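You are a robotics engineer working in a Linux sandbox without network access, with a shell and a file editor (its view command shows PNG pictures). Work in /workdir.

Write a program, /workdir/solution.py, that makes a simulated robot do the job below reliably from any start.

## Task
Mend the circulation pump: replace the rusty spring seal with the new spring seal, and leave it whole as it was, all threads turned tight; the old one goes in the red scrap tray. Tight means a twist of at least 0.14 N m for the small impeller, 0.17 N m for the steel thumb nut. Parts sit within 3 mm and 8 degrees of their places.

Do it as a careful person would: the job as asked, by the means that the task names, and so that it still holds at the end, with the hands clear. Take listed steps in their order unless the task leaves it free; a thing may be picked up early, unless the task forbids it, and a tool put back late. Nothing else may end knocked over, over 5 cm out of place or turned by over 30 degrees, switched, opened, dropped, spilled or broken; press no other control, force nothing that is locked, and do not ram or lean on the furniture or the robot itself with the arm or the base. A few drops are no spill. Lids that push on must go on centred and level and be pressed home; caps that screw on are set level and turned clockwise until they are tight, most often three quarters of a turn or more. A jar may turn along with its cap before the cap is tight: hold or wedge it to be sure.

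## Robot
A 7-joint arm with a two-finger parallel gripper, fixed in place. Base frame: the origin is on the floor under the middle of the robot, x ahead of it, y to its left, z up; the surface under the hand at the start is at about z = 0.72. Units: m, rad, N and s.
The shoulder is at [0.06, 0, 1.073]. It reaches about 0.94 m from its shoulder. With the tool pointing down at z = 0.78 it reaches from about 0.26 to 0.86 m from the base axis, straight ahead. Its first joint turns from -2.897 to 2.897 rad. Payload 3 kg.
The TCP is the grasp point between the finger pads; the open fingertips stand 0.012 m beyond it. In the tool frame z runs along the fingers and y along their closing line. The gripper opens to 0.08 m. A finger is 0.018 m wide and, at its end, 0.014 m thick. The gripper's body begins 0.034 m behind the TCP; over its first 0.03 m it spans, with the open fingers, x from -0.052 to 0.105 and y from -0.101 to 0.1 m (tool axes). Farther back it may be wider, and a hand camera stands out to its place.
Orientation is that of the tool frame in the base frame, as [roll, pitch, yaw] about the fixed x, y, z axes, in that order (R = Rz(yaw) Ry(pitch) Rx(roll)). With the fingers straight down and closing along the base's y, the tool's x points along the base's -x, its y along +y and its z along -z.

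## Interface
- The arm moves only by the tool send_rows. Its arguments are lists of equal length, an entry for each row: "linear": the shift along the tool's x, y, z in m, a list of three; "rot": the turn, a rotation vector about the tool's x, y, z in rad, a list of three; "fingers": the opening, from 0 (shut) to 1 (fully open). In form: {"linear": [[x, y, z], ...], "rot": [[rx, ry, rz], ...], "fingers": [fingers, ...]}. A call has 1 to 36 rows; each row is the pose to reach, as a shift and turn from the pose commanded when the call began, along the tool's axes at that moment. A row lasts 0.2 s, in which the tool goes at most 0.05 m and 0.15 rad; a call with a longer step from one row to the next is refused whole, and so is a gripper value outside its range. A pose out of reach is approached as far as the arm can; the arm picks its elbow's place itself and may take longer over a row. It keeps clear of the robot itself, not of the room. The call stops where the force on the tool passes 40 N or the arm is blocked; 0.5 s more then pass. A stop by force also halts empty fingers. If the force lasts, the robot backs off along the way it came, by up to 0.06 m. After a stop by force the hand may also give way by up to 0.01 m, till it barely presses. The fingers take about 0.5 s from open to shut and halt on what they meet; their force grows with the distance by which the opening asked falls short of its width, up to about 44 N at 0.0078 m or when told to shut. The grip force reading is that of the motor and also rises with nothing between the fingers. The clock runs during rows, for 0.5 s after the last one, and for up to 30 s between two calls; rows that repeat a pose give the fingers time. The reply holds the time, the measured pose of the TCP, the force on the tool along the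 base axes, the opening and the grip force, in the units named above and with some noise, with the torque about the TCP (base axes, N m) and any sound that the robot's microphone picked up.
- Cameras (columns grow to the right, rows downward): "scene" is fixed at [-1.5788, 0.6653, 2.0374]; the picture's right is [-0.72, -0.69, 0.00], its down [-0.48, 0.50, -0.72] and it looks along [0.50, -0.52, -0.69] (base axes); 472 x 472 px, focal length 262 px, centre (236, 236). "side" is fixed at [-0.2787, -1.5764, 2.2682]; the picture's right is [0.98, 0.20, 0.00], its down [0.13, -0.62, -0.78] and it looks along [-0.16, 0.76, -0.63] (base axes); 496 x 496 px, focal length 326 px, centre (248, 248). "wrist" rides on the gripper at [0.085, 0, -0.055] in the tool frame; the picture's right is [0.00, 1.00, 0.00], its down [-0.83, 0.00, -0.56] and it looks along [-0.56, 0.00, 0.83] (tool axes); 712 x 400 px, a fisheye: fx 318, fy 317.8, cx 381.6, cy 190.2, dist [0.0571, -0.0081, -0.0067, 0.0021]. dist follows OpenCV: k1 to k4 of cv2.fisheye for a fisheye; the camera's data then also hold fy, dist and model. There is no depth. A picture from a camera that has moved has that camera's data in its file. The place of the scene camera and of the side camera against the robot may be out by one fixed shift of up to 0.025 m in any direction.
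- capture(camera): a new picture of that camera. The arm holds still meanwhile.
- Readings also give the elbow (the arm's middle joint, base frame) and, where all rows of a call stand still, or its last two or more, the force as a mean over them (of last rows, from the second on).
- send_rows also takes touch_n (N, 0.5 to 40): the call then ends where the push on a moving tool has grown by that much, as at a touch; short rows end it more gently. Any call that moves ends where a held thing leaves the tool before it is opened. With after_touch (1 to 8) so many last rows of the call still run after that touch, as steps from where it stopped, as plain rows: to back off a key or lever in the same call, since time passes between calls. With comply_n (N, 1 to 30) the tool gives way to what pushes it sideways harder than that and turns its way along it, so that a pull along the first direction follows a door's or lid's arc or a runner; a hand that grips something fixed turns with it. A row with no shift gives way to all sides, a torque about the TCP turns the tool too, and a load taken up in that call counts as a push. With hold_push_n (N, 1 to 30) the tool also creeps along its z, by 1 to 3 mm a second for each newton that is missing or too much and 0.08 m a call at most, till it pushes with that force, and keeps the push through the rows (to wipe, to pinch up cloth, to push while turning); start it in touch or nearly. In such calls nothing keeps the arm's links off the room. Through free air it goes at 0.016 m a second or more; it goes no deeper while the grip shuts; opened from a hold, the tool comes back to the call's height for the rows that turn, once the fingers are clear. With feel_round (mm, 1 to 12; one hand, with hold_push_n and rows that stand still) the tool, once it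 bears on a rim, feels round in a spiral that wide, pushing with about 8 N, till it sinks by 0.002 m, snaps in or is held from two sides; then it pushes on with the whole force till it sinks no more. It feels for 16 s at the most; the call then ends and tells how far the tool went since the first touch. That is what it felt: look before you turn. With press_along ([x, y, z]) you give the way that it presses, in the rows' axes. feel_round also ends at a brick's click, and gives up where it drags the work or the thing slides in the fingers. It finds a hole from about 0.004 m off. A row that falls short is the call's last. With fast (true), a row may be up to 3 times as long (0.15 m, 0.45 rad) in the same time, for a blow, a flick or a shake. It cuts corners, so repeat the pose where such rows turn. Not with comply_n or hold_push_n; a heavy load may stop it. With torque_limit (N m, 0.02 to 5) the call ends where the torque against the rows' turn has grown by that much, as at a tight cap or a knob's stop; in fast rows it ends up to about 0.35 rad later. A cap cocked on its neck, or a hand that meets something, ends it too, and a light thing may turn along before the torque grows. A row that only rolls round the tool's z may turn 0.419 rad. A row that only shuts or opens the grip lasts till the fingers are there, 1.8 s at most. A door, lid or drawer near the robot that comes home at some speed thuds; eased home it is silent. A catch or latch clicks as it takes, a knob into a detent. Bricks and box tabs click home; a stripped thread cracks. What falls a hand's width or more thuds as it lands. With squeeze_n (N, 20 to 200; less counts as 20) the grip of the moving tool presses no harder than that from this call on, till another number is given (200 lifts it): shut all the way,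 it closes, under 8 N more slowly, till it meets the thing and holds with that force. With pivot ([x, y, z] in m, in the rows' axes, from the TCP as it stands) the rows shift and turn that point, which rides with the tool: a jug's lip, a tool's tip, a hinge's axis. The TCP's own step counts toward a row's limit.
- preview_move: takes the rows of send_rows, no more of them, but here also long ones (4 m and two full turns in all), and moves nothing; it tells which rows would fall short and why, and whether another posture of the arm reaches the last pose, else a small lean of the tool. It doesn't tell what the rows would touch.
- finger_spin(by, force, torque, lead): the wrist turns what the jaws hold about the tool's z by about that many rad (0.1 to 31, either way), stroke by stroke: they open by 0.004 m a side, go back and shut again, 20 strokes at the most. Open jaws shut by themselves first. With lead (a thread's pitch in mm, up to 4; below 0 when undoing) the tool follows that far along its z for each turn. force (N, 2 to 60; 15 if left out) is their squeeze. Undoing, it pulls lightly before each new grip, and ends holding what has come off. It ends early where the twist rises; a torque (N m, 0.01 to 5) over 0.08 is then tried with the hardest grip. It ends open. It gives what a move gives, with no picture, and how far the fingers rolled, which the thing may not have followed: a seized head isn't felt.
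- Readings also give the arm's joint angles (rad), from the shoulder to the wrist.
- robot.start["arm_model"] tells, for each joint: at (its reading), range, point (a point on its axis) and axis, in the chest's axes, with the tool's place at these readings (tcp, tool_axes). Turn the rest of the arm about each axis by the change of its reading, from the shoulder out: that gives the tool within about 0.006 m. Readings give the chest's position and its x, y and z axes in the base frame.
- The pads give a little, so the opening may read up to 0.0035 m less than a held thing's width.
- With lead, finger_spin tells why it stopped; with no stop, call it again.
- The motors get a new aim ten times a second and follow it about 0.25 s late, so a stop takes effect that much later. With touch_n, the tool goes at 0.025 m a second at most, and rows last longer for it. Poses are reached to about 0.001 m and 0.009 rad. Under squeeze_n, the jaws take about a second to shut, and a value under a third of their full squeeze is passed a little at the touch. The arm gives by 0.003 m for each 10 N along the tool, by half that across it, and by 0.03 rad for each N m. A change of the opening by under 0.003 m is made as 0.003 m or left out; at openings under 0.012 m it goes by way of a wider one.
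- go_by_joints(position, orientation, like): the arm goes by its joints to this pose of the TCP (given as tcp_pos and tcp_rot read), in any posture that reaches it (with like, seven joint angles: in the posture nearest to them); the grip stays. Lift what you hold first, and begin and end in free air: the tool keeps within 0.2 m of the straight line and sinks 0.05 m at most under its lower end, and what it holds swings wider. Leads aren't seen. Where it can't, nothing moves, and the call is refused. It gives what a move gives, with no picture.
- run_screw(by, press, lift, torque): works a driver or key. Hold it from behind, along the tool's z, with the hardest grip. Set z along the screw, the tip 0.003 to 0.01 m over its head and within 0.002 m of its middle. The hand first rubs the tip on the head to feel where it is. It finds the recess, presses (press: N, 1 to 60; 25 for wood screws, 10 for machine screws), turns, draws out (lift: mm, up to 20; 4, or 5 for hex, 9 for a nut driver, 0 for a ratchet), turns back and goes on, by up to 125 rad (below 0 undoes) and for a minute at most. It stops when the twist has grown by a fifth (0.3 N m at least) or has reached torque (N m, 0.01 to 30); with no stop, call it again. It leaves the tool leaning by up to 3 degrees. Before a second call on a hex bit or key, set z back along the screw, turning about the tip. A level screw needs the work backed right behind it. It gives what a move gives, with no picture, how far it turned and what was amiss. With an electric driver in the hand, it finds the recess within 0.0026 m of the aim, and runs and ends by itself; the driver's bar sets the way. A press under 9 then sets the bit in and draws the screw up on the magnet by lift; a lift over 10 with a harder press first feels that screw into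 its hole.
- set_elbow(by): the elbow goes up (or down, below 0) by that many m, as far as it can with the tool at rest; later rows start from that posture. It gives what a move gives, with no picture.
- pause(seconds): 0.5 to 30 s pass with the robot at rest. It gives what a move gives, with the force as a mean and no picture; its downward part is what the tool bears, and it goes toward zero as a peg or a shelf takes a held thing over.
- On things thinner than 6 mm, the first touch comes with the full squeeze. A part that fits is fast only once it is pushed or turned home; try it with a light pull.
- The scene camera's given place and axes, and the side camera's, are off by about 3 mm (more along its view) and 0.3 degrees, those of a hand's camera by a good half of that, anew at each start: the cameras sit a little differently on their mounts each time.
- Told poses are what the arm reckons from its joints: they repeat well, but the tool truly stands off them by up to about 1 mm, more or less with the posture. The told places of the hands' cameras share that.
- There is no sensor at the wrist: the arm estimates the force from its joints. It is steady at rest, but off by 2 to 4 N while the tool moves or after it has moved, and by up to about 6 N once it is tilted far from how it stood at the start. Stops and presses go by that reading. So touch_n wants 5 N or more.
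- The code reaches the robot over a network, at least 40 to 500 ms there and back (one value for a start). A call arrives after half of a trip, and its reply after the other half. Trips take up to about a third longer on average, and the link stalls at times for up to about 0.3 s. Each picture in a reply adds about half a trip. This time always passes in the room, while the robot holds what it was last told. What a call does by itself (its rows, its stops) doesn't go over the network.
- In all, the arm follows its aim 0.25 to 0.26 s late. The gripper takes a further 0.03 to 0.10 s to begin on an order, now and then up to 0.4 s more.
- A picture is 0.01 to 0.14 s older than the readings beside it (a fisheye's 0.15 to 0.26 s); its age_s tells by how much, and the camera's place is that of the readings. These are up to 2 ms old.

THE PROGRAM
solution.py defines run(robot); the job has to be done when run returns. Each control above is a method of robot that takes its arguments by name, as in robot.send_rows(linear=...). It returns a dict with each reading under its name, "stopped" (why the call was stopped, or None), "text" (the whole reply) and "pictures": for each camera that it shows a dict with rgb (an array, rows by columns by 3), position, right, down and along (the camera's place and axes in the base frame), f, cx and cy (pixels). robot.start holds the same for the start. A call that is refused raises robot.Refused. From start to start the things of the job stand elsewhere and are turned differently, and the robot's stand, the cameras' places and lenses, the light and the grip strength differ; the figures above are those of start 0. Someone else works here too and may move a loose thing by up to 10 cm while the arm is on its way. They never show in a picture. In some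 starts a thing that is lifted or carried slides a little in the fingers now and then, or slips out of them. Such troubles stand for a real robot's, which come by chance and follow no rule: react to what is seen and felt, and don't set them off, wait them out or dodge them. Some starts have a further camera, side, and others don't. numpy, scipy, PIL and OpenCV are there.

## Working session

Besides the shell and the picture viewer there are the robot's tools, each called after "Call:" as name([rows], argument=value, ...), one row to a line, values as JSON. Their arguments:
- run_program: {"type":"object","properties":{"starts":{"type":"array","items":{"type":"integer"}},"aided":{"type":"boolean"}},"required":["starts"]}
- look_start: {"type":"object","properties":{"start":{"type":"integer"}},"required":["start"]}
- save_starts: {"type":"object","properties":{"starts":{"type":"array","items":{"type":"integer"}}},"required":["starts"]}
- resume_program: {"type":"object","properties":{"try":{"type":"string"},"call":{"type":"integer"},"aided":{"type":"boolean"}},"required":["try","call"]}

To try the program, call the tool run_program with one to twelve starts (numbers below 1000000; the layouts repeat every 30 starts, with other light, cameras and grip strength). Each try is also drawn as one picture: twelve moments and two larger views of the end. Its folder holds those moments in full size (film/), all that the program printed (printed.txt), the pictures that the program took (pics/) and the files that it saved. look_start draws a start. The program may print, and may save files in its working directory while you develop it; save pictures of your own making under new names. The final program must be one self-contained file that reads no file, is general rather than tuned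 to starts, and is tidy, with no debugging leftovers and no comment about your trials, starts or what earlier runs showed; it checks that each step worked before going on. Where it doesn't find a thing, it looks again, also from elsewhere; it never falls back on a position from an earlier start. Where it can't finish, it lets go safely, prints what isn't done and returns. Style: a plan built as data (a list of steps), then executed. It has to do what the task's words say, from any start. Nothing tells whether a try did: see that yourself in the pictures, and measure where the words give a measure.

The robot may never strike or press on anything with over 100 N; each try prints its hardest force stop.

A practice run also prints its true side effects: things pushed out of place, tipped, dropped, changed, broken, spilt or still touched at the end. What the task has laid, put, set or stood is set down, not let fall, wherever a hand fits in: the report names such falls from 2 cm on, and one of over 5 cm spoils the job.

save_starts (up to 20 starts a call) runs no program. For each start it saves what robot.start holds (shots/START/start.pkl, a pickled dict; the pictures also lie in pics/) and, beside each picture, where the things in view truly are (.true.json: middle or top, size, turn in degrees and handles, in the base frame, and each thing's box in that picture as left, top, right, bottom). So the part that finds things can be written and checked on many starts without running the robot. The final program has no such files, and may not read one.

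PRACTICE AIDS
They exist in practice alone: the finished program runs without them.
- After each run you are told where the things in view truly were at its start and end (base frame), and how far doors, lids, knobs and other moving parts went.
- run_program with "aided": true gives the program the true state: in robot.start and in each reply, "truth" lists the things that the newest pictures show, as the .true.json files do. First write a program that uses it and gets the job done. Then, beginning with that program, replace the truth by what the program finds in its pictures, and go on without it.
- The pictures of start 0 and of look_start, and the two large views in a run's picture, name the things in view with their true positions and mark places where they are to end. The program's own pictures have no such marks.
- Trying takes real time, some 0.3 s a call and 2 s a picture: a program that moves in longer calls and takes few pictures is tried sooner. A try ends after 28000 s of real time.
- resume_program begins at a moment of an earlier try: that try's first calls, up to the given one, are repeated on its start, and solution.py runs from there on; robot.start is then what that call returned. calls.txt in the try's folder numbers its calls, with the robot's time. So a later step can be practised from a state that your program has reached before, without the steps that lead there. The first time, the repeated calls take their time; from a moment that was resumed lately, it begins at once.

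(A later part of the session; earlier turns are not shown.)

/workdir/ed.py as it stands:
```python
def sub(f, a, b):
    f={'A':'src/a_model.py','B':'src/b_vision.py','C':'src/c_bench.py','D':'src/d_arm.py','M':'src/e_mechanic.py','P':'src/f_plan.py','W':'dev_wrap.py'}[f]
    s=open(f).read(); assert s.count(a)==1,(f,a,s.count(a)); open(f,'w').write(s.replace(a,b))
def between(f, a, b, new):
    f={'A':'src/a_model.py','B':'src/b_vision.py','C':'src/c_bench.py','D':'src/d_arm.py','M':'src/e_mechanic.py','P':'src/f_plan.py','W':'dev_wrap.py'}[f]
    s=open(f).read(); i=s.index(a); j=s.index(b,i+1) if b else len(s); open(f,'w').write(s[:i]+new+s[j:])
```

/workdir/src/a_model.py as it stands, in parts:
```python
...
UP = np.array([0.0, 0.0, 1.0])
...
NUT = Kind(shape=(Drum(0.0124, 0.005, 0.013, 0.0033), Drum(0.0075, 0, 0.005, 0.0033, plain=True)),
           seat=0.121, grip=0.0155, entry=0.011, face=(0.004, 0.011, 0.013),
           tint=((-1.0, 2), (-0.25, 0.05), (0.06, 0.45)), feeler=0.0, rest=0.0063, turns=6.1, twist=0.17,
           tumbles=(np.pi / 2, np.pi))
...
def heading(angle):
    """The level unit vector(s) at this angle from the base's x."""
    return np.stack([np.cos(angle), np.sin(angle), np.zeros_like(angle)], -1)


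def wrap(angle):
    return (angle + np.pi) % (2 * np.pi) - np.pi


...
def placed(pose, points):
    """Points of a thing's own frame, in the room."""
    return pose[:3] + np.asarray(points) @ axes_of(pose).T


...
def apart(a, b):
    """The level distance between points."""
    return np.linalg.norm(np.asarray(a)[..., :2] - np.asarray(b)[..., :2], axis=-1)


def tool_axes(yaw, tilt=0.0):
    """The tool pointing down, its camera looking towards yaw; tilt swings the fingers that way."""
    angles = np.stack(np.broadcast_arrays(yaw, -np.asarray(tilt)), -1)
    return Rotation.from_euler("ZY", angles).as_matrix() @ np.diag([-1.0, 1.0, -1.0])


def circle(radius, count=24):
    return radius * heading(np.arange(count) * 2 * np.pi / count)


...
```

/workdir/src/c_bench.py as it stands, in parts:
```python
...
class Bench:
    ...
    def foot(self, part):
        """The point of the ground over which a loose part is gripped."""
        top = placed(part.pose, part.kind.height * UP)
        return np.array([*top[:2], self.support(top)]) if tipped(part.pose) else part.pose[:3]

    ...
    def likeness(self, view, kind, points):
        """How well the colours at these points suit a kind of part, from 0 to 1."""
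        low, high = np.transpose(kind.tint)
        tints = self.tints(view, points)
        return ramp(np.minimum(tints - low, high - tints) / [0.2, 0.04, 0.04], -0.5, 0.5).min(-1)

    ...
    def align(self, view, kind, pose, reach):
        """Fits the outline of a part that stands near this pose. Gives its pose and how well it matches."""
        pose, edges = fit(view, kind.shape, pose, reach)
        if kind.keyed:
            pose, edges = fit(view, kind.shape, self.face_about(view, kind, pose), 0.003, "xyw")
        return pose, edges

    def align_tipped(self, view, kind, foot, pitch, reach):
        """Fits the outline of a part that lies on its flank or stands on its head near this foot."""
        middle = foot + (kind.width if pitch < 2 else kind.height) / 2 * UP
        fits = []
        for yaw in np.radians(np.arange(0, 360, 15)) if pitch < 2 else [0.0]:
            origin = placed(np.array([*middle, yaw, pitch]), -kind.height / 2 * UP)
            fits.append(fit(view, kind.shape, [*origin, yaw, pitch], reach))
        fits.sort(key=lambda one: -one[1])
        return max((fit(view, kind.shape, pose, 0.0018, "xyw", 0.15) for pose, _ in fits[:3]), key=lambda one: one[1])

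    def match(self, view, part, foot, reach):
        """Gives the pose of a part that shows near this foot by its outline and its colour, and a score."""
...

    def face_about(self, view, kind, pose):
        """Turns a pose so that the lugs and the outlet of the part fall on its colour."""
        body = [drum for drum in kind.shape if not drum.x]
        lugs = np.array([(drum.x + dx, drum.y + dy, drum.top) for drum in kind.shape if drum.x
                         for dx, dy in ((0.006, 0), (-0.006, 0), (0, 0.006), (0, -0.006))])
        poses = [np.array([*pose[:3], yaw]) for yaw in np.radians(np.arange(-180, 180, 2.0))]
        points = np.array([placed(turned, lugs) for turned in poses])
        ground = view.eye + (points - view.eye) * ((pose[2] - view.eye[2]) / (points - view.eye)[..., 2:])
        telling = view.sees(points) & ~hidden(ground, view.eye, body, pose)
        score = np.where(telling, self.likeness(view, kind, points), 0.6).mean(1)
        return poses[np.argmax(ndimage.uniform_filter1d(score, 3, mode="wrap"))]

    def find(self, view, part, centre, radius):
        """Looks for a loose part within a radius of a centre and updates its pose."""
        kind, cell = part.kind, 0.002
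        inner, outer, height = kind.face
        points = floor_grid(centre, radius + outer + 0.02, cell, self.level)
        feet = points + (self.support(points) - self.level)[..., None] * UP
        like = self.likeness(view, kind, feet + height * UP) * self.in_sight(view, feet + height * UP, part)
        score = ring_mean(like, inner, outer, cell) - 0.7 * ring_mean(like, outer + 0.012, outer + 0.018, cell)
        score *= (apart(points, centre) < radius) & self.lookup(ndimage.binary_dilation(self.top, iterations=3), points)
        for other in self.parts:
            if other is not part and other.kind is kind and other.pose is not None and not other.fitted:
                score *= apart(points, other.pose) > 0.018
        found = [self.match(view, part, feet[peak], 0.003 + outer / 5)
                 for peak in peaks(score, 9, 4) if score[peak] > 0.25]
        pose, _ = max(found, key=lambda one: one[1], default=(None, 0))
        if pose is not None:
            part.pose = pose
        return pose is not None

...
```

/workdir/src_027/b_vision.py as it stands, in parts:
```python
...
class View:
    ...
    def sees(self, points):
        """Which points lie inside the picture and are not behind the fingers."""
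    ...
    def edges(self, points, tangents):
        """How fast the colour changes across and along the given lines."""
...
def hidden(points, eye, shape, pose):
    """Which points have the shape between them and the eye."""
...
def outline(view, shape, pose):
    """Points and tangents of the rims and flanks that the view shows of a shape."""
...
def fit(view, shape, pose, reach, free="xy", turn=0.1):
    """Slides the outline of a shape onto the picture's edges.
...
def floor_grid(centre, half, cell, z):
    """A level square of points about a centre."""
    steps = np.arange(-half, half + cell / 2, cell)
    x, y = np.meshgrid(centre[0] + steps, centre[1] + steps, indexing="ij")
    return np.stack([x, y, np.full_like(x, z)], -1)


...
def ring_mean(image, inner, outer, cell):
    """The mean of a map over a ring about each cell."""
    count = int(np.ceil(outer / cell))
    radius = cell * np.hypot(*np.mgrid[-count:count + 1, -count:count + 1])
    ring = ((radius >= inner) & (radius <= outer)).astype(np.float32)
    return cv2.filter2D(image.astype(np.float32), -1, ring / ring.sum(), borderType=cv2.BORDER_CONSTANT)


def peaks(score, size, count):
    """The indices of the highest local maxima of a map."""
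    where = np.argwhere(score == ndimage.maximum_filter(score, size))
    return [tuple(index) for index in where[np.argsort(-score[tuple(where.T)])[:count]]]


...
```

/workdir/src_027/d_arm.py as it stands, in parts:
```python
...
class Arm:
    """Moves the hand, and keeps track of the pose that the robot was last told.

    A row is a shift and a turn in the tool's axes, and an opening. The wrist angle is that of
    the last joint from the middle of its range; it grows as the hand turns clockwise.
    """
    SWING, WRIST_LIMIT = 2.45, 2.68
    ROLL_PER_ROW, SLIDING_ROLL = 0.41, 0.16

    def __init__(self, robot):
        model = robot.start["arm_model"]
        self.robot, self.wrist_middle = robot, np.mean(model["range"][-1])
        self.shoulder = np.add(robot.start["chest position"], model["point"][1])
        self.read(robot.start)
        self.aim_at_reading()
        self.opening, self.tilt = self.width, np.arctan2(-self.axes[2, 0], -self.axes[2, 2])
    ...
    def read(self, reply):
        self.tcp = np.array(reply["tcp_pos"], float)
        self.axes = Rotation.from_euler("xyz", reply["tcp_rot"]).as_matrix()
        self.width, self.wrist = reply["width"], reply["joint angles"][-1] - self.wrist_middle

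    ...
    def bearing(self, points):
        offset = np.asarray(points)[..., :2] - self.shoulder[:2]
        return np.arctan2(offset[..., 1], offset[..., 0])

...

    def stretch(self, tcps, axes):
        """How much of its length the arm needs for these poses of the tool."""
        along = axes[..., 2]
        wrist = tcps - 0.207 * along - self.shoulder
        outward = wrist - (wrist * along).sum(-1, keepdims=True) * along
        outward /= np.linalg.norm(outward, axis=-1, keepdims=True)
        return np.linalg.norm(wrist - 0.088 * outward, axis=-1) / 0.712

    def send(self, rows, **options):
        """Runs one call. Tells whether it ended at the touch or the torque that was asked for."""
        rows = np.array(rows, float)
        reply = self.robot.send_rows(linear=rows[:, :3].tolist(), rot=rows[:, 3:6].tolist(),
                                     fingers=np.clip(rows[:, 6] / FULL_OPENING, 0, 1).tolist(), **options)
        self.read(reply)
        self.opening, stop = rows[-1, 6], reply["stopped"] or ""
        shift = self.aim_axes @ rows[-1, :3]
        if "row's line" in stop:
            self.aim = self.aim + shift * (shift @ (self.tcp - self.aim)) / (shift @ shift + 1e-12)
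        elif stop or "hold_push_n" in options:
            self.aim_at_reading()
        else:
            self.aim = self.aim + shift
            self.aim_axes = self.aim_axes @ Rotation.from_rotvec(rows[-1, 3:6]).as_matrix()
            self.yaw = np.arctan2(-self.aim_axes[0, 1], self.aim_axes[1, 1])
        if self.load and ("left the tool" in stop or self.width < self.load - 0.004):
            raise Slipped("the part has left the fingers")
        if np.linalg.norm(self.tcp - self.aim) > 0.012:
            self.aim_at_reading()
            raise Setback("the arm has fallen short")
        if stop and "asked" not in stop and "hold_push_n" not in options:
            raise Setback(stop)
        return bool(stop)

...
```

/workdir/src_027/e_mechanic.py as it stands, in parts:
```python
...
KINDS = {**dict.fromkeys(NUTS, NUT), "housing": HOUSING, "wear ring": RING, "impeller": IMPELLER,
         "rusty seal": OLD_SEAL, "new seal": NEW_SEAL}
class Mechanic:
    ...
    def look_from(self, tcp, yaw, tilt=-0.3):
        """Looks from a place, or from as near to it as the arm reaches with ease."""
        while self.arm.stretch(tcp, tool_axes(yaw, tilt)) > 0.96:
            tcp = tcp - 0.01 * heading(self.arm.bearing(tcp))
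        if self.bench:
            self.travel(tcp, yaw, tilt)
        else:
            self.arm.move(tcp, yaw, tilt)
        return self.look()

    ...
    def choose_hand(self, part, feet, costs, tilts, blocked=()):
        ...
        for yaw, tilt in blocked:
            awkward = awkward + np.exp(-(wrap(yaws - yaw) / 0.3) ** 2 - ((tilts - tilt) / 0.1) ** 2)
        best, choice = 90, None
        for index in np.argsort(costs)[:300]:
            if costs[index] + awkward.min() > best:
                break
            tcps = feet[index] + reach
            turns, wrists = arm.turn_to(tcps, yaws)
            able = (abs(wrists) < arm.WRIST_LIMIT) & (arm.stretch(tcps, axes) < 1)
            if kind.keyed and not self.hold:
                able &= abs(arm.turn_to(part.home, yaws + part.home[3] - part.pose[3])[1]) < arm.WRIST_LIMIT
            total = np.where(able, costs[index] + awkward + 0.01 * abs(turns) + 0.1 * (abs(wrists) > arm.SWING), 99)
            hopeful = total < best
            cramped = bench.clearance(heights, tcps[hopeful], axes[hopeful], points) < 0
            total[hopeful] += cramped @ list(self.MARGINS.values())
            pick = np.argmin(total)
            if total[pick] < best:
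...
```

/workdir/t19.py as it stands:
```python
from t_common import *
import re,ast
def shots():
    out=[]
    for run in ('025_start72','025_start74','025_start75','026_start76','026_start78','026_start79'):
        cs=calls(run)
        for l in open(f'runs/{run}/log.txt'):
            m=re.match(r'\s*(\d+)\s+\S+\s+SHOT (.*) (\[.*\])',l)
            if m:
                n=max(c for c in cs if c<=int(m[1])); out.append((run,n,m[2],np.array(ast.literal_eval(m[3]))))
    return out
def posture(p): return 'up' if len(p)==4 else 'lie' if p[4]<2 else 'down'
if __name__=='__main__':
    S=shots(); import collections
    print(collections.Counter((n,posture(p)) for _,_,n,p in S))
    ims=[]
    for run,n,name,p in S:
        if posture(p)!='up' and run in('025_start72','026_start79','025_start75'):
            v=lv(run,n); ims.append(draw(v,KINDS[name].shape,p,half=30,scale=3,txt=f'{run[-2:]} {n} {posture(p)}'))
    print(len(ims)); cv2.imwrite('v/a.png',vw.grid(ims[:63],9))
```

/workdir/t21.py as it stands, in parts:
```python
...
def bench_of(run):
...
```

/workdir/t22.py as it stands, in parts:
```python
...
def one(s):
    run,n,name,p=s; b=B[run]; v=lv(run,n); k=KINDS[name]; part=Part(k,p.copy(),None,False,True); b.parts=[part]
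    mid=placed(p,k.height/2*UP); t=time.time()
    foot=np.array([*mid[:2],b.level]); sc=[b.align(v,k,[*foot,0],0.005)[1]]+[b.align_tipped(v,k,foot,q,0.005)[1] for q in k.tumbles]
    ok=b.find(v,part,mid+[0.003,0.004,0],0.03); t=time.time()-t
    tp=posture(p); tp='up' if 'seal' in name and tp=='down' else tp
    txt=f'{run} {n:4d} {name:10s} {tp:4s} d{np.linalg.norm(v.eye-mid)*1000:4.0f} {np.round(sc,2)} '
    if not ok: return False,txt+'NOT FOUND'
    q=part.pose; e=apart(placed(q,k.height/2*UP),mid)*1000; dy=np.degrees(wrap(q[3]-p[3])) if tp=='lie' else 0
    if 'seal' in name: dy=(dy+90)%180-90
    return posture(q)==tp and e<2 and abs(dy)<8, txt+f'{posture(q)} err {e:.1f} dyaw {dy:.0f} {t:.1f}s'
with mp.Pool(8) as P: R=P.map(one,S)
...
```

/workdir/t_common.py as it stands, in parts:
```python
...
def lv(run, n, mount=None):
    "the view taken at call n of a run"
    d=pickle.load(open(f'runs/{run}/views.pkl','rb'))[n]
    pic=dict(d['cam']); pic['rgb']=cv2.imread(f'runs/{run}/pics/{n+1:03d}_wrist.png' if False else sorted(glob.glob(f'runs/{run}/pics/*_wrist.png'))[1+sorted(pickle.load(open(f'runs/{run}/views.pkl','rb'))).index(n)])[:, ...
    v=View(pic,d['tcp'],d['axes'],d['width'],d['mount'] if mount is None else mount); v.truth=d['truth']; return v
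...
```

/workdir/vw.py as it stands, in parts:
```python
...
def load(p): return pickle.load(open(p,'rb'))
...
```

```bash
cd /workdir && cat > t23.py <<'E'
from t21 import *
import sys, multiprocessing as mp
cv2.setNumThreads(1)
S=shots(); B={r:bench_of(r) for r in {s[0] for s in S}}
def iou(b,v,k,pose,ground,like):
    s=hidden(ground,v.eye,k.shape,pose); return like[s].sum()/(s.sum()+like[~s].sum()), like[s].mean()
def one(s):
    run,n,name,p=s; b=B[run]; v=lv(run,n); k=KINDS[name]; mid=placed(p,k.height/2*UP)
    # blob
    cell=0.002; inner,outer,height=k.face; pts=floor_grid(mid,0.06,cell,b.level)
    like=b.likeness(v,k,pts+height*UP)*v.sees(pts+height*UP)
    score=(ring_mean(like,inner,outer,cell)-0.7*ring_mean(like,outer+0.012,outer+0.018,cell))*(apart(pts,mid)<0.03)
    pk=peaks(score,9,1)[0]; foot=pts[pk]
    top=foot+height*UP; g0=v.eye+(top-v.eye)*(b.level-v.eye[2])/(top-v.eye)[2]
    ground=floor_grid(g0,0.035,0.001,b.level).reshape(-1,3); ground=ground[v.sees(ground)&(apart(ground,g0)<0.035)]
    lk=b.likeness(v,k,ground)
    H=[b.align(v,k,[*foot,0],0.005)]
    for pitch in k.tumbles:
        middle=foot+(k.width if pitch<2 else k.height)/2*UP
        for yaw in np.radians(np.arange(0,360 if k is NUT else 180,15)) if pitch<2 else [0.]:
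            o=placed(np.array([*middle,yaw,pitch]),-k.height/2*UP)
            q,e=fit(v,k.shape,[*o,yaw,pitch],0.012 if 'seal' in name else 0.006)
            H.append(fit(v,k.shape,q,0.0018,'xyw',0.13))
    out=[]
    for q,e in H:
        pts_,tg,_=outline(v,k.shape,q); a,l=v.edges(pts_,tg)
        out.append((q,e,*iou(b,v,k,q,ground,lk),np.sqrt(np.maximum(a-.5*l,0)+.01).mean()))
    return dict(s=s,d=np.linalg.norm(v.eye-mid),peak=score[pk],off=apart(foot,mid),H=out,true=iou(b,v,k,p,ground,lk))
with mp.Pool(2) as P: R=P.map(one,S)
pickle.dump(R,open('post.pkl','wb'))
E
cat > t24.py <<'E'
from t19 import *
import sys
R=pickle.load(open('post.pkl','rb'))
def judge(r,q):
    run,n,name,p=r['s']; k=KINDS[name]; tp=posture(p); tp='up' if 'seal' in name and tp=='down' else tp
    e=apart(placed(q,k.height/2*UP),placed(p,k.height/2*UP))*1000; dy=np.degrees(wrap(q[3]-p[3])) if tp=='lie' else 0
    if 'seal' in name: dy=(dy+90)%180-90
    return posture(q)==tp and e<4 and abs(dy)<12, f'{tp}->{posture(q)} {e:.1f} {dy:.0f}'
for w in (0,0.5,1,2,4):
  for w2 in (0,2,4):
    res={}
    for r in R:
        h=max(r['H'],key=lambda h:h[1]+w*h[2]+w2*h[4]); ok,t=judge(r,h[0]); key=(r['s'][2][-4:],'near' if r['d']<0.2 else 'far'); res.setdefault(key,[]).append(ok)
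    print(w,w2,{k:f'{sum(v)}/{len(v)}' for k,v in sorted(res.items())})
w=float(sys.argv[1]); w2=float(sys.argv[2])
for r in R:
    h=max(r['H'],key=lambda h:h[1]+w*h[2]+w2*h[4]); ok,t=judge(r,h[0]); good=[x for x in r['H'] if judge(r,x[0])[0]]
    if not ok or h[1]<0.42: print(r['s'][:3],f"d{r['d']*1000:.0f} peak {r['peak']:.2f} off {r['off']*1000:.0f}",t,np.round(h[1:],2),'good',np.round(max(good,key=lambda h:h[1]+w*h[2])[1:],2) if good else None)
E
time OMP_NUM_THREADS=1 OPENBLAS_NUM_THREADS=1 python3 t23.py; python3 t24.py 1 0
```

```text
0 0 {(' nut', 'far'): '10/16', (' nut', 'near'): '60/64', ('seal', 'far'): '18/22', ('seal', 'near'): '80/86'}
0 2 {(' nut', 'far'): '10/16', (' nut', 'near'): '59/64', ('seal', 'far'): '18/22', ('seal', 'near'): '80/86'}
0 4 {(' nut', 'far'): '11/16', (' nut', 'near'): '59/64', ('seal', 'far'): '18/22', ('seal', 'near'): '80/86'}
0.5 0 {(' nut', 'far'): '14/16', (' nut', 'near'): '62/64', ('seal', 'far'): '18/22', ('seal', 'near'): '81/86'}
0.5 2 {(' nut', 'far'): '14/16', (' nut', 'near'): '62/64', ('seal', 'far'): '18/22', ('seal', 'near'): '81/86'}
0.5 4 {(' nut', 'far'): '15/16', (' nut', 'near'): '62/64', ('seal', 'far'): '18/22', ('seal', 'near'): '81/86'}
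1 0 {(' nut', 'far'): '15/16', (' nut', 'near'): '61/64', ('seal', 'far'): '20/22', ('seal', 'near'): '81/86'}
1 2 {(' nut', 'far'): '15/16', (' nut', 'near'): '61/64', ('seal', 'far'): '19/22', ('seal', 'near'): '81/86'}
1 4 {(' nut', 'far'): '15/16', (' nut', 'near'): '62/64', ('seal', 'far'): '19/22', ('seal', 'near'): '81/86'}
2 0 {(' nut', 'far'): '15/16', (' nut', 'near'): '61/64', ('seal', 'far'): '20/22', ('seal', 'near'): '80/86'}
2 2 {(' nut', 'far'): '15/16', (' nut', 'near'): '61/64', ('seal', 'far'): '20/22', ('seal', 'near'): '81/86'}
2 4 {(' nut', 'far'): '15/16', (' nut', 'near'): '61/64', ('seal', 'far'): '20/22', ('seal', 'near'): '81/86'}
4 0 {(' nut', 'far'): '15/16', (' nut', 'near'): '56/64', ('seal', 'far'): '20/22', ('seal', 'near'): '80/86'}
4 2 {(' nut', 'far'): '15/16', (' nut', 'near'): '61/64', ('seal', 'far'): '20/22', ('seal', 'near'): '80/86'}
4 4 {(' nut', 'far'): '15/16', (' nut', 'near'): '61/64', ('seal', 'far'): '20/22', ('seal', 'near'): '80/86'}
('025_start72', 184, 'left nut') d165 peak 0.69 off 2 lie->down 1.8 149 [0.39 0.63 0.66 0.22] good None
('025_start72', 190, 'left nut') d293 peak 0.72 off 0 lie->lie 0.6 1 [0.41 0.84 0.88 0.2 ] good [0.41 0.84 0.88 0.2 ]
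('025_start72', 192, 'left nut') d130 peak 0.77 off 11 lie->lie 1.7 -25 [0.34 0.66 0.7  0.19] good None
('025_start72', 228, 'left nut') d292 peak 0.79 off 2 lie->lie 0.7 2 [0.41 0.78 0.96 0.24] good [0.41 0.78 0.96 0.24]
('025_start74', 58, 'new seal') d293 peak 0.60 off 2 lie->lie 0.2 13 [0.47 0.59 0.59 0.25] good [0.42 0.57 0.57 0.24]
('025_start74', 191, 'left nut') d142 peak 0.77 off 6 lie->lie 1.0 6 [0.36 0.78 0.82 0.24] good [0.36 0.78 0.82 0.24]
('025_start74', 193, 'left nut') d293 peak 0.73 off 3 lie->lie 0.5 -1 [0.38 0.83 0.86 0.2 ] good [0.38 0.83 0.86 0.2 ]
('025_start74', 231, 'left nut') d141 peak 0.83 off 6 lie->lie 4.0 -178 [0.52 0.67 0.71 0.25] good [0.54 0.65 0.68 0.26]
('025_start74', 233, 'left nut') d293 peak 0.71 off 0 lie->down 4.2 -147 [0.41 0.61 0.63 0.21] good None
('025_start75', 58, 'new seal') d144 peak 0.52 off 3 lie->lie 3.3 -2 [0.4  0.45 0.46 0.25] good [0.4  0.45 0.46 0.25]
('025_start75', 108, 'new seal') d143 peak 0.55 off 3 lie->lie 5.4 1 [0.44 0.39 0.4  0.27] good None
('025_start75', 196, 'left nut') d142 peak 0.79 off 4 lie->lie 0.9 6 [0.36 0.77 0.84 0.23] good [0.36 0.77 0.84 0.23]
('025_start75', 198, 'left nut') d292 peak 0.81 off 3 lie->lie 0.2 2 [0.42 0.84 0.94 0.21] good [0.42 0.84 0.94 0.21]
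('026_start79', 85, 'new seal') d170 peak 0.57 off 2 lie->up 3.8 3 [0.31 0.5  0.51 0.22] good None
('026_start79', 180, 'left nut') d169 peak 0.80 off 4 lie->lie 1.3 -1 [0.42 0.86 0.95 0.21] good [0.42 0.86 0.95 0.21]
('026_start79', 433, 'rusty seal') d135 peak 0.86 off 24 lie->lie 9.5 25 [0.38 0.74 0.95 0.24] good None
('026_start79', 459, 'rusty seal') d153 peak 1.00 off 9 up->lie 2.1 0 [0.58 0.76 1.   0.29] good None
('026_start79', 482, 'rusty seal') d298 peak 0.95 off 4 lie->up 2.8 -72 [0.57 0.75 0.8  0.28] good [0.49 0.68 0.84 0.27]
('026_start79', 501, 'rusty seal') d153 peak 1.00 off 9 up->lie 1.9 0 [0.57 0.78 0.99 0.29] good None
real	0m39.003s
user	1m10.206s
sys	0m0.428s
```

```bash
cd /workdir && cat > e1.py <<'E'
from ed import *
between('C','    def align_tipped(','    def face_about','''    def match(self, view, kind, foot):
        """Gives the pose of a part that stands near this foot by its outline and its colour, and a score."""
        inner, outer, height = kind.face
        pose, edges = self.align(view, kind, [*foot, 0], 0.003 + outer / 5)
        face = pose[:3] + circle((inner + outer) / 2) + height * UP
        shown = view.sees(face) & ~hidden(face + 0.001 * UP, view.eye, kind.shape, pose)
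        colour = self.likeness(view, kind, face)[shown].sum() / max(shown.sum(), 1)
        return (pose, edges + 0.3 * colour) if edges > 0.4 and colour > 0.4 else (None, 0.0)

    def match_fallen(self, view, kind, foot):
        """The same for a part that may lie any way: the pose that suits its edges and its patch of colour best."""
        ray = foot + kind.height * UP - view.eye
        ground = floor_grid(view.eye + ray * (foot - view.eye)[2] / ray[2], 0.03, 0.001, foot[2])
        ground = ground[view.sees(ground)]
        like, guesses, best = self.likeness(view, kind, ground), [[*foot, 0]], (None, 0.0)
        for pitch in kind.tumbles:
            middle = foot + (kind.width if pitch < 2 else kind.height) / 2 * UP
            for yaw in np.radians(np.arange(0, 360, 15)) if pitch < 2 else [0.0]:
                guesses.append([*placed(np.array([*middle, yaw, pitch]), -kind.height / 2 * UP), yaw, pitch])
        for guess in guesses:
            for reach in (0.004, 0.012):
                pose, edges = fit(view, kind.shape, fit(view, kind.shape, guess, reach)[0], 0.0018, "xyw", 0.13)
                covered = hidden(ground, view.eye, kind.shape, pose)
                inside = like[covered].sum()
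                score = edges + inside / (covered.sum() + like[~covered].sum() + 1)
                if edges > 0.3 and inside > 0.35 * covered.sum() and score > max(best[1], 0.7):
                    best = pose, score
        return best

''')
sub('C','''        found = [self.match(view, part, feet[peak], 0.003 + outer / 5)
                 for peak in peaks(score, 9, 4) if score[peak] > 0.25]
''','''        match = self.match_fallen if part.fallen and kind.tumbles else self.match
        found = [match(view, kind, feet[peak]) for peak in peaks(score, 9, 4) if score[peak] > 0.25]
''')
E
python3 e1.py
python3 - <<'E'
s=open('/workdir/t22.py').read()
s=s.replace("sc=[b.align(v,k,[*foot,0],0.005)[1]]+[b.align_tipped(v,k,foot,q,0.005)[1] for q in k.tumbles]","sc=0").replace("e<2 and abs(dy)<8","e<4 and abs(dy)<12").replace("Pool(8)","Pool(2)")
open('/workdir/t22.py','w').write(s)
E
time OMP_NUM_THREADS=1 OPENBLAS_NUM_THREADS=1 python3 t22.py
```

```text
186 188
BAD 025_start74   58 new seal   lie  d 293 0 lie err 0.1 dyaw 13 0.8s
BAD 026_start79  482 rusty seal lie  d 298 0 up err 2.8 dyaw -61 0.8s
real	2m2.712s
user	3m57.725s
sys	0m0.428s
```

```bash
cd /workdir && tail -32 runs/026_start76/log.txt | cut -c1-220; echo; tail -12 runs/026_start77/log.txt | cut -c1-220; echo; tail -25 runs/026_start78/log.txt | cut -c1-220; tail -12 runs/025_start73/log.txt | cut -c1-220; python3 -c "
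import pickle,glob
s=pickle.load(open(sorted(glob.glob('shots/*/start.pkl'))[0],'rb')); print(s['arm_model'])"
```

```text
  49   83.6 SHOT new seal [0.5419, 0.4871, 0.7326, -2.5996, 1.5708]
  50   85.0 . 2r d[-18.2,0.0,-34.3] rz0.00 f33  -> [528.0,479.4,837.0] w32.9 g0 F[0, 0, -1] Tz-0.03 J7 0.88
  51   87.1 . 7r d[0.1,-0.4,-0.1] rz-0.54 f33  -> [528.7,479.1,837.7] w32.9 g0 F[0, -1, 0] Tz-0.10 J7 0.42
  52   88.2 . 2r d[0.1,0.1,10.0] rz0.00 f33  -> [527.8,479.2,827.2] w32.9 g0 F[0, 0, 0] Tz-0.05 J7 0.42
  53   88.2 picture
  53   88.2 SHOT new seal [0.5419, 0.4871, 0.7326, -2.5996, 1.5708]
  54   89.6 . 2r d[-0.0,-0.0,-8.0] rz0.00 f33  -> [527.9,479.3,834.9] w32.9 g0 F[-1, 0, -1] Tz-0.05 J7 0.43
  55   92.5 . 11r d[0.1,-0.2,-0.1] rz-1.20 f33  -> [529.0,478.6,835.3] w32.9 g0 F[-1, 1, 1] Tz0.10 J7 -0.65
  56   93.6 . 2r d[-0.2,0.1,21.0] rz-0.00 f33  -> [528.7,478.7,813.8] w32.9 g0 F[0, 1, 0] Tz0.04 J7 -0.64
  57   93.6 picture
  57   93.6 SHOT new seal [0.5419, 0.4871, 0.7326, -2.5996, 1.5708]
  58   95.0 . 2r d[-0.0,0.0,-26.4] rz-0.00 f33  -> [528.6,479.2,840.7] w32.9 g0 F[0, 0, 1] Tz0.00 J7 -0.65
  59  100.1 . 22r d[-0.2,0.2,-100.7] rz2.57 f33  -> [528.1,479.4,941.5] w32.9 g0 F[1, -2, -1] Tz0.05 J7 1.60
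  60  100.1 picture
  60  100.1 SHOT new seal [0.5419, 0.4871, 0.7326, -2.5996, 1.5708]
  60  100.1 > choose_hand new seal
  60  100.1 < choose_hand uv [-36.5,131.9,0.0] yaw 165 tilt -21
  61  104.6 . 17r d[-20.8,6.3,47.9] rz-2.01 f33  -> [535.0,483.1,889.8] w32.9 g0 F[0, 0, -1] Tz0.05 J7 -0.05
  62  108.5 . 16r d[-17.2,-7.1,42.5] rz-1.75 f33  -> [541.9,486.9,843.8] w32.9 g0 F[-1, 1, 2] Tz-0.10 J7 -1.58
  63  109.7 . 3r d[-16.4,-0.1,42.8] rz0.00 f33  -> [542.1,487.1,798.1] w32.9 g0 F[-1, 1, 0] Tz-0.09 J7 -1.52
  64  109.7 picture
  64  109.7 SHOT new seal [0.5419, 0.4871, 0.7326, -2.5996, 1.5708]
  65  113.1 . 12r d[-18.6,-0.0,48.6] rz0.00 f33 {'touch_n': 6.0} -> [541.7,487.2,745.7] w32.9 g0 F[0, 2, 0] Tz0.00 J7 -1.46
  66  115.2 . 7r d[-2.9,-0.0,7.5] rz0.00 f33 {'touch_n': 6.0} -> [541.6,486.8,737.3] w32.9 g0 F[0, 1, 0] Tz-0.04 J7 -1.45
  67  116.3 . 1r d[0.0,0.0,0.0] rz0.00 f15  -> [541.7,486.8,737.3] w22.0 g35 F[0, 1, 0] Tz-0.03 J7 -1.45
  68  116.3 picture
  68  116.3 > choose_hand new seal
  68  116.3 < choose_hand uv [-52.0,136.0,0.0] yaw 165 tilt -52
  69  118.2 . 4r d[34.1,0.0,-88.9] rz0.00 f15  -> [541.4,486.9,832.9] w22.0 g34 F[-1, 2, -1] Tz-0.09 J7 -1.57
  70  120.3 . 6r d[-14.9,0.0,-5.7] rz0.00 f15  -> [527.9,479.2,832.9] w22.0 g35 F[0, 2, -1] Tz-0.23 J7 -1.19
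  71  121.3 . 2r d[-27.2,-0.0,21.3] rz0.00 f15  -> [528.7,478.9,806.6] w22.0 g34 F[0, 0, 0] Tz-0.10 J7 -1.54 ['out of reach, approached as far as the arm can: row 1 (row 1: joint 6 at its end (1 is at the shoulder); shor
  72  122.4 . 11r d[-38.9,-0.1,30.5] rz0.00 f15 {'touch_n': 6.0} -> [527.9,479.4,801.3] w22.0 g35 F[1, 1, 0] Tz-0.06 J7 -1.54 ['out of reach, approached as far as the arm can: row 2 (row 2: joint 6 at its end (1 is at th

  40   64.6   > choose_hand new seal
  40   64.6   < choose_hand uv [80.0,256.0,0.0] yaw -1 tilt -14
  41   66.5   . 2r d[0.1,0.0,-0.0] rz0.00 f15  -> [465.7,517.9,796.7] w22.0 g41 F[1, 1, 0] Tz0.04 J7 1.02
  42   69.4   . 11r d[-11.4,0.0,45.6] rz0.00 f15 {'touch_n': 6.0} -> [465.1,518.3,749.8] w22.0 g41 F[2, 1, 1] Tz0.03 J7 1.02
  43   72.7   . 13r d[-4.4,0.0,17.5] rz-0.00 f15 {'touch_n': 6.0} -> [465.4,518.6,736.9] w22.0 g41 F[1, 1, -1] Tz0.22 J7 1.02 STOP stopped in row 12: the force on the tool changed by as much as was ask
  44   73.9   . 1r d[0.0,0.0,0.0] rz0.00 f33  -> [465.4,518.6,736.8] w32.8 g0 F[1, 1, -2] Tz0.22 J7 1.02
  45   75.3   . 3r d[14.5,-0.0,-58.0] rz-0.00 f33  -> [465.4,517.2,796.5] w32.8 g0 F[2, 1, 0] Tz0.18 J7 1.02
  46   75.3   picture
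  46   75.3   > review 
  46   75.3   < review new seal [80.8,252.8,0.0] est-true [-0.1,0.8,0.6] tilt 0 yaw 108.0
  46   75.3 > choose_hand new seal
  46   75.3 !! choose_hand: Cramped there is no room for the hand

  53   84.0 SHOT new seal [0.4364, 0.4558, 0.7312, -2.4972, 1.5708]
  54   85.4 . 2r d[0.0,-0.0,-8.1] rz-0.00 f33  -> [423.5,446.0,833.8] w32.1 g0 F[1, 2, 0] Tz-0.11 J7 0.89
  55   88.2 . 11r d[-0.1,0.0,-0.0] rz-1.20 f33  -> [423.7,445.6,834.0] w32.1 g0 F[1, 1, -1] Tz0.05 J7 -0.20
  56   89.3 . 2r d[-0.1,-0.1,21.0] rz0.00 f33  -> [423.6,446.3,813.1] w32.1 g0 F[2, 2, 0] Tz0.04 J7 -0.17
  57   89.3 picture
  57   89.3 SHOT new seal [0.4364, 0.4558, 0.7312, -2.4972, 1.5708]
  58   90.7 . 2r d[-0.0,-0.0,-26.2] rz0.00 f33  -> [423.2,446.4,838.7] w32.1 g0 F[2, 1, -1] Tz-0.06 J7 -0.19
  59   95.7 . 22r d[0.1,-0.1,-100.9] rz2.57 f33  -> [424.0,447.0,939.8] w32.1 g0 F[1, 0, -1] Tz-0.11 J7 1.84
  60   95.7 picture
  60   95.7 SHOT new seal [0.4364, 0.4558, 0.7312, -2.4972, 1.5708]
  60   95.7 > choose_hand new seal
  60   95.7 < choose_hand uv [-33.9,132.8,0.0] yaw 171 tilt -40
  61  100.1 . 17r d[-19.0,6.6,45.3] rz-1.94 f33  -> [429.7,451.2,890.5] w32.1 g0 F[0, 2, -2] Tz0.03 J7 0.37
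  62  104.1 . 17r d[-24.9,-7.0,38.7] rz-1.63 f33  -> [436.2,455.7,845.4] w32.1 g0 F[1, 0, 0] Tz0.08 J7 -0.26
  63  105.3 . 3r d[-30.7,-0.0,36.7] rz-0.00 f33  -> [436.6,455.8,797.3] w32.1 g0 F[1, 1, 0] Tz0.10 J7 -0.17
  64  105.3 picture
  64  105.3 SHOT new seal [0.4364, 0.4558, 0.7312, -2.4972, 1.5708]
  65  108.6 . 12r d[-33.4,-0.0,39.8] rz-0.00 f33 {'touch_n': 6.0} -> [436.3,455.5,745.3] w32.1 g0 F[1, 2, 0] Tz0.16 J7 -0.11
  66  110.6 . 7r d[-5.1,-0.0,6.1] rz-0.00 f33 {'touch_n': 6.0} -> [436.5,455.8,737.5] w32.1 g0 F[-1, 2, 0] Tz0.05 J7 -0.10
  67  111.7 . 1r d[0.0,0.0,0.0] rz0.00 f15  -> [436.6,455.8,737.5] w21.8 g33 F[0, 2, 0] Tz0.03 J7 -0.10
  68  111.7 picture
  68  111.7 > choose_hand new seal
  68  111.7 < choose_hand uv [-52.0,136.0,0.0] yaw 171 tilt -52
  69  113.4 . 4r d[62.0,-0.0,-73.9] rz-0.00 f15  -> [436.2,456.1,833.8] w21.8 g32 F[1, 1, 0] Tz0.20 J7 -0.24
  70  114.6 . 3r d[-14.1,-0.3,-11.8] rz0.00 f15  -> [421.0,445.3,833.6] w14.1 g0 F[2, 0, -2] Tz0.40 J7 0.12 STOP stopped in row 3: the held thing left the tool; the commanded pose is  HEARD thud
  37   64.3 . 19r d[0.0,0.2,0.0] rz-2.27 f33  -> [492.8,444.6,845.1] w32.9 g0 F[0, -1, 0] Tz0.17 J7 0.35
  38   68.6 . 18r d[-0.1,-0.1,-0.1] rz-1.61 f33  -> [492.4,445.1,845.3] w32.9 g0 F[-2, 0, 0] Tz-0.15 J7 0.24
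  39   70.0 . 3r d[-37.6,0.1,29.5] rz-0.00 f33  -> [492.8,444.9,797.3] w32.9 g0 F[-1, 0, 0] Tz-0.14 J7 0.42
  40   70.0 picture
  40   70.0 SHOT new seal [0.4928, 0.4448, 0.7203, 0.0]
  41   73.5 . 12r d[-40.9,-0.0,32.0] rz-0.00 f33 {'touch_n': 6.0} -> [492.5,444.9,745.7] w32.9 g0 F[-2, -1, 1] Tz-0.05 J7 0.56
  42   75.7 . 7r d[-6.3,0.0,4.9] rz-0.00 f33 {'touch_n': 6.0} -> [492.6,444.9,737.8] w32.9 g0 F[-2, 0, 0] Tz-0.19 J7 0.58
  43   76.8 . 1r d[0.0,0.0,0.0] rz0.00 f15  -> [492.5,444.8,737.7] w21.9 g42 F[-2, 0, 0] Tz-0.19 J7 0.58
  44   76.8 picture
  44   76.8 > choose_hand new seal
  44   76.8 < choose_hand uv [-52.0,136.0,0.0] yaw -84 tilt 28
  45   78.8 . 4r d[83.3,-0.0,-65.1] rz-0.00 f15  -> [492.3,443.9,843.6] w12.0 g0 F[-3, -1, 0] Tz-0.38 J7 0.25 STOP stopped in row 4: the held thing left the tool; the commanded pose is 
{'at': [0.73461, -0.21747, 0.00122, 2.31116, -0.00052, 1.0472, 0.73758], 'range': [[-2.86234, 2.86234], [-1.72788, 1.72788], [-2.86234, 2.86234], [0.10472, 3.03687], [-2.86234, 2.86234], [-0.57596, 3.12414], [-3.64774, 2.07694]], 'point': [[0.06, 0.0, 0.0], [0.06, 0.0, 0.0], [0.0094, -0.0457, 0.3086], [0.0691, 0.0084, 0.3264], [0.3463, 0.2593, 0.2061], [0.3463, 0.2593, 0.2061], [0.4116, 0.3183, 0.0991]], 'axis': [[0.0, 0.0, 1.0], [-0.6703, 0.7421, 0.0], [-0.1601, -0.1446, 0.9764], [-0.6711, 0.7413, -0.0003], [0.6424, 0.5813, -0.4994], [-0.6713, 0.7412, -0.0007], [0.001, -0.0001, -1.0]], 'slides': [False, False, False, False, False, False, False], 'tcp': [0.4117, 0.3183, -0.0009], 'tool_axes': [[-1.0, 0.0015, -0.001], [0.0015, 1.0, -0.0001], [0.001, -0.0001, -1.0]]}
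```

```bash
cd /workdir && cat > e1.py <<'E'
from ed import *
# arm: reach test with the wrist's backward bend
between('D','    def stretch(','    def send(','''    def reaches(self, tcps, axes, share=1.0):
        """Whether these poses need at most this share of the arm's length, with the wrist not bent back too far."""
        along, ahead = axes[..., 2], heading(self.bearing(tcps))
        wrist = tcps - 0.207 * along - self.shoulder
        outward = wrist - (wrist * along).sum(-1, keepdims=True) * along
        wrist = wrist - 0.088 * outward / np.linalg.norm(outward, axis=-1, keepdims=True)
        length = np.linalg.norm(wrist, axis=-1)
        elbow = np.arccos(np.minimum((length ** 2 + self.FOREARM ** 2 - self.UPPER_ARM ** 2) / (2 * length * self.FOREARM), 1))
        back_bend = np.arctan2(along[..., 2], (along * ahead).sum(-1)) - np.arcsin(wrist[..., 2] / length) + elbow
        return (length < 0.712 * share) & (wrap(back_bend + 1) - 1 < 0.3)

''')
sub('D','''    SWING, WRIST_LIMIT = 2.45, 2.68
''','''    UPPER_ARM, FOREARM = 0.327, 0.393
    SWING, WRIST_LIMIT = 2.45, 2.68
''')
sub('M','while self.arm.stretch(tcp, tool_axes(yaw, tilt)) > 0.96:','while not self.arm.reaches(tcp, tool_axes(yaw, tilt), 0.96):')
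sub('M','(arm.stretch(tcps, axes) < 1)','arm.reaches(tcps, axes)')
E
python3 e1.py; cat > t25.py <<'E'
from t_common import *
a=Arm.__new__(Arm); a.shoulder=np.array([0.06,0,1.073])
def bend(tcps,axes):
    self=a
    along, ahead = axes[..., 2], heading(self.bearing(tcps))
    wrist = tcps - 0.207 * along - self.shoulder
    outward = wrist - (wrist * along).sum(-1, keepdims=True) * along
    wrist = wrist - 0.088 * outward / np.linalg.norm(outward, axis=-1, keepdims=True)
    length = np.linalg.norm(wrist, axis=-1)
    elbow = np.arccos(np.minimum((length ** 2 + self.FOREARM ** 2 - self.UPPER_ARM ** 2) / (2 * length * self.FOREARM), 1))
    return np.arctan2(along[..., 2], (along * ahead).sum(-1)) - np.arcsin(wrist[..., 2] / length) + elbow+0.211, length, wrist
print(bend(np.array([0.4118, 0.3181, 1.0722]),tool_axes(0.,0.)))
for z in (0.833,0.80,0.737): print(bend(np.array([0.528, 0.479, z]),tool_axes(np.radians(210),np.radians(-52))))
for r in (0.45,0.55,0.65,0.75):
  print(r,[round(float(bend(np.array([0.06+r,0,0.737]),tool_axes(np.pi,np.radians(t)))[0]),2) for t in (28,0,-14,-30,-40,-52)])
E
python3 t25.py; sed -n '/^  7[12] /p' runs/026_start76/log.txt | cut -c100-600; grep -n "joint angles" runs/026_start76/calls.txt | tail -3; tail -3 runs/026_start76/calls.txt | cut -c1-300
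```

```text
(np.float64(-1.0479716484715704), np.float64(0.4378792968293829), array([0.28652683, 0.25907955, 0.2062    ]))
(np.float64(0.6080921802153584), np.float64(0.4864566124693679), array([ 0.32021583,  0.32698285, -0.16487594]))
(np.float64(0.6450029538334828), np.float64(0.4985085504044778), array([ 0.32448918,  0.32449571, -0.19473079]))
(np.float64(0.6933522188596102), np.float64(0.525862627527122), array([ 0.3345624 ,  0.31993178, -0.24948579]))
0.45 [-0.88, -0.15, 0.25, 0.72, 1.0, 1.31]
0.55 [-1.09, -0.34, 0.04, 0.48, 0.75, 1.05]
0.65 [-1.37, -0.56, -0.17, 0.26, 0.52, 0.81]
0.75 [-1.7, -0.84, -0.42, 0.02, 0.27, 0.55]
 J7 -1.54 ['out of reach, approached as far as the arm can: row 1 (row 1: joint 6 at its end (1 is at the shoulder); short by 0.008 m and 0.0 rad)']
[1, 1, 0] Tz-0.06 J7 -1.54 ['out of reach, approached as far as the arm can: row 2 (row 2: joint 6 at its end (1 is at the shoulder); short by 0.005 m and 0.0 rad)']
70 120.3 s send_rows
71 121.3 s send_rows
72 122.4 s send_rows
```

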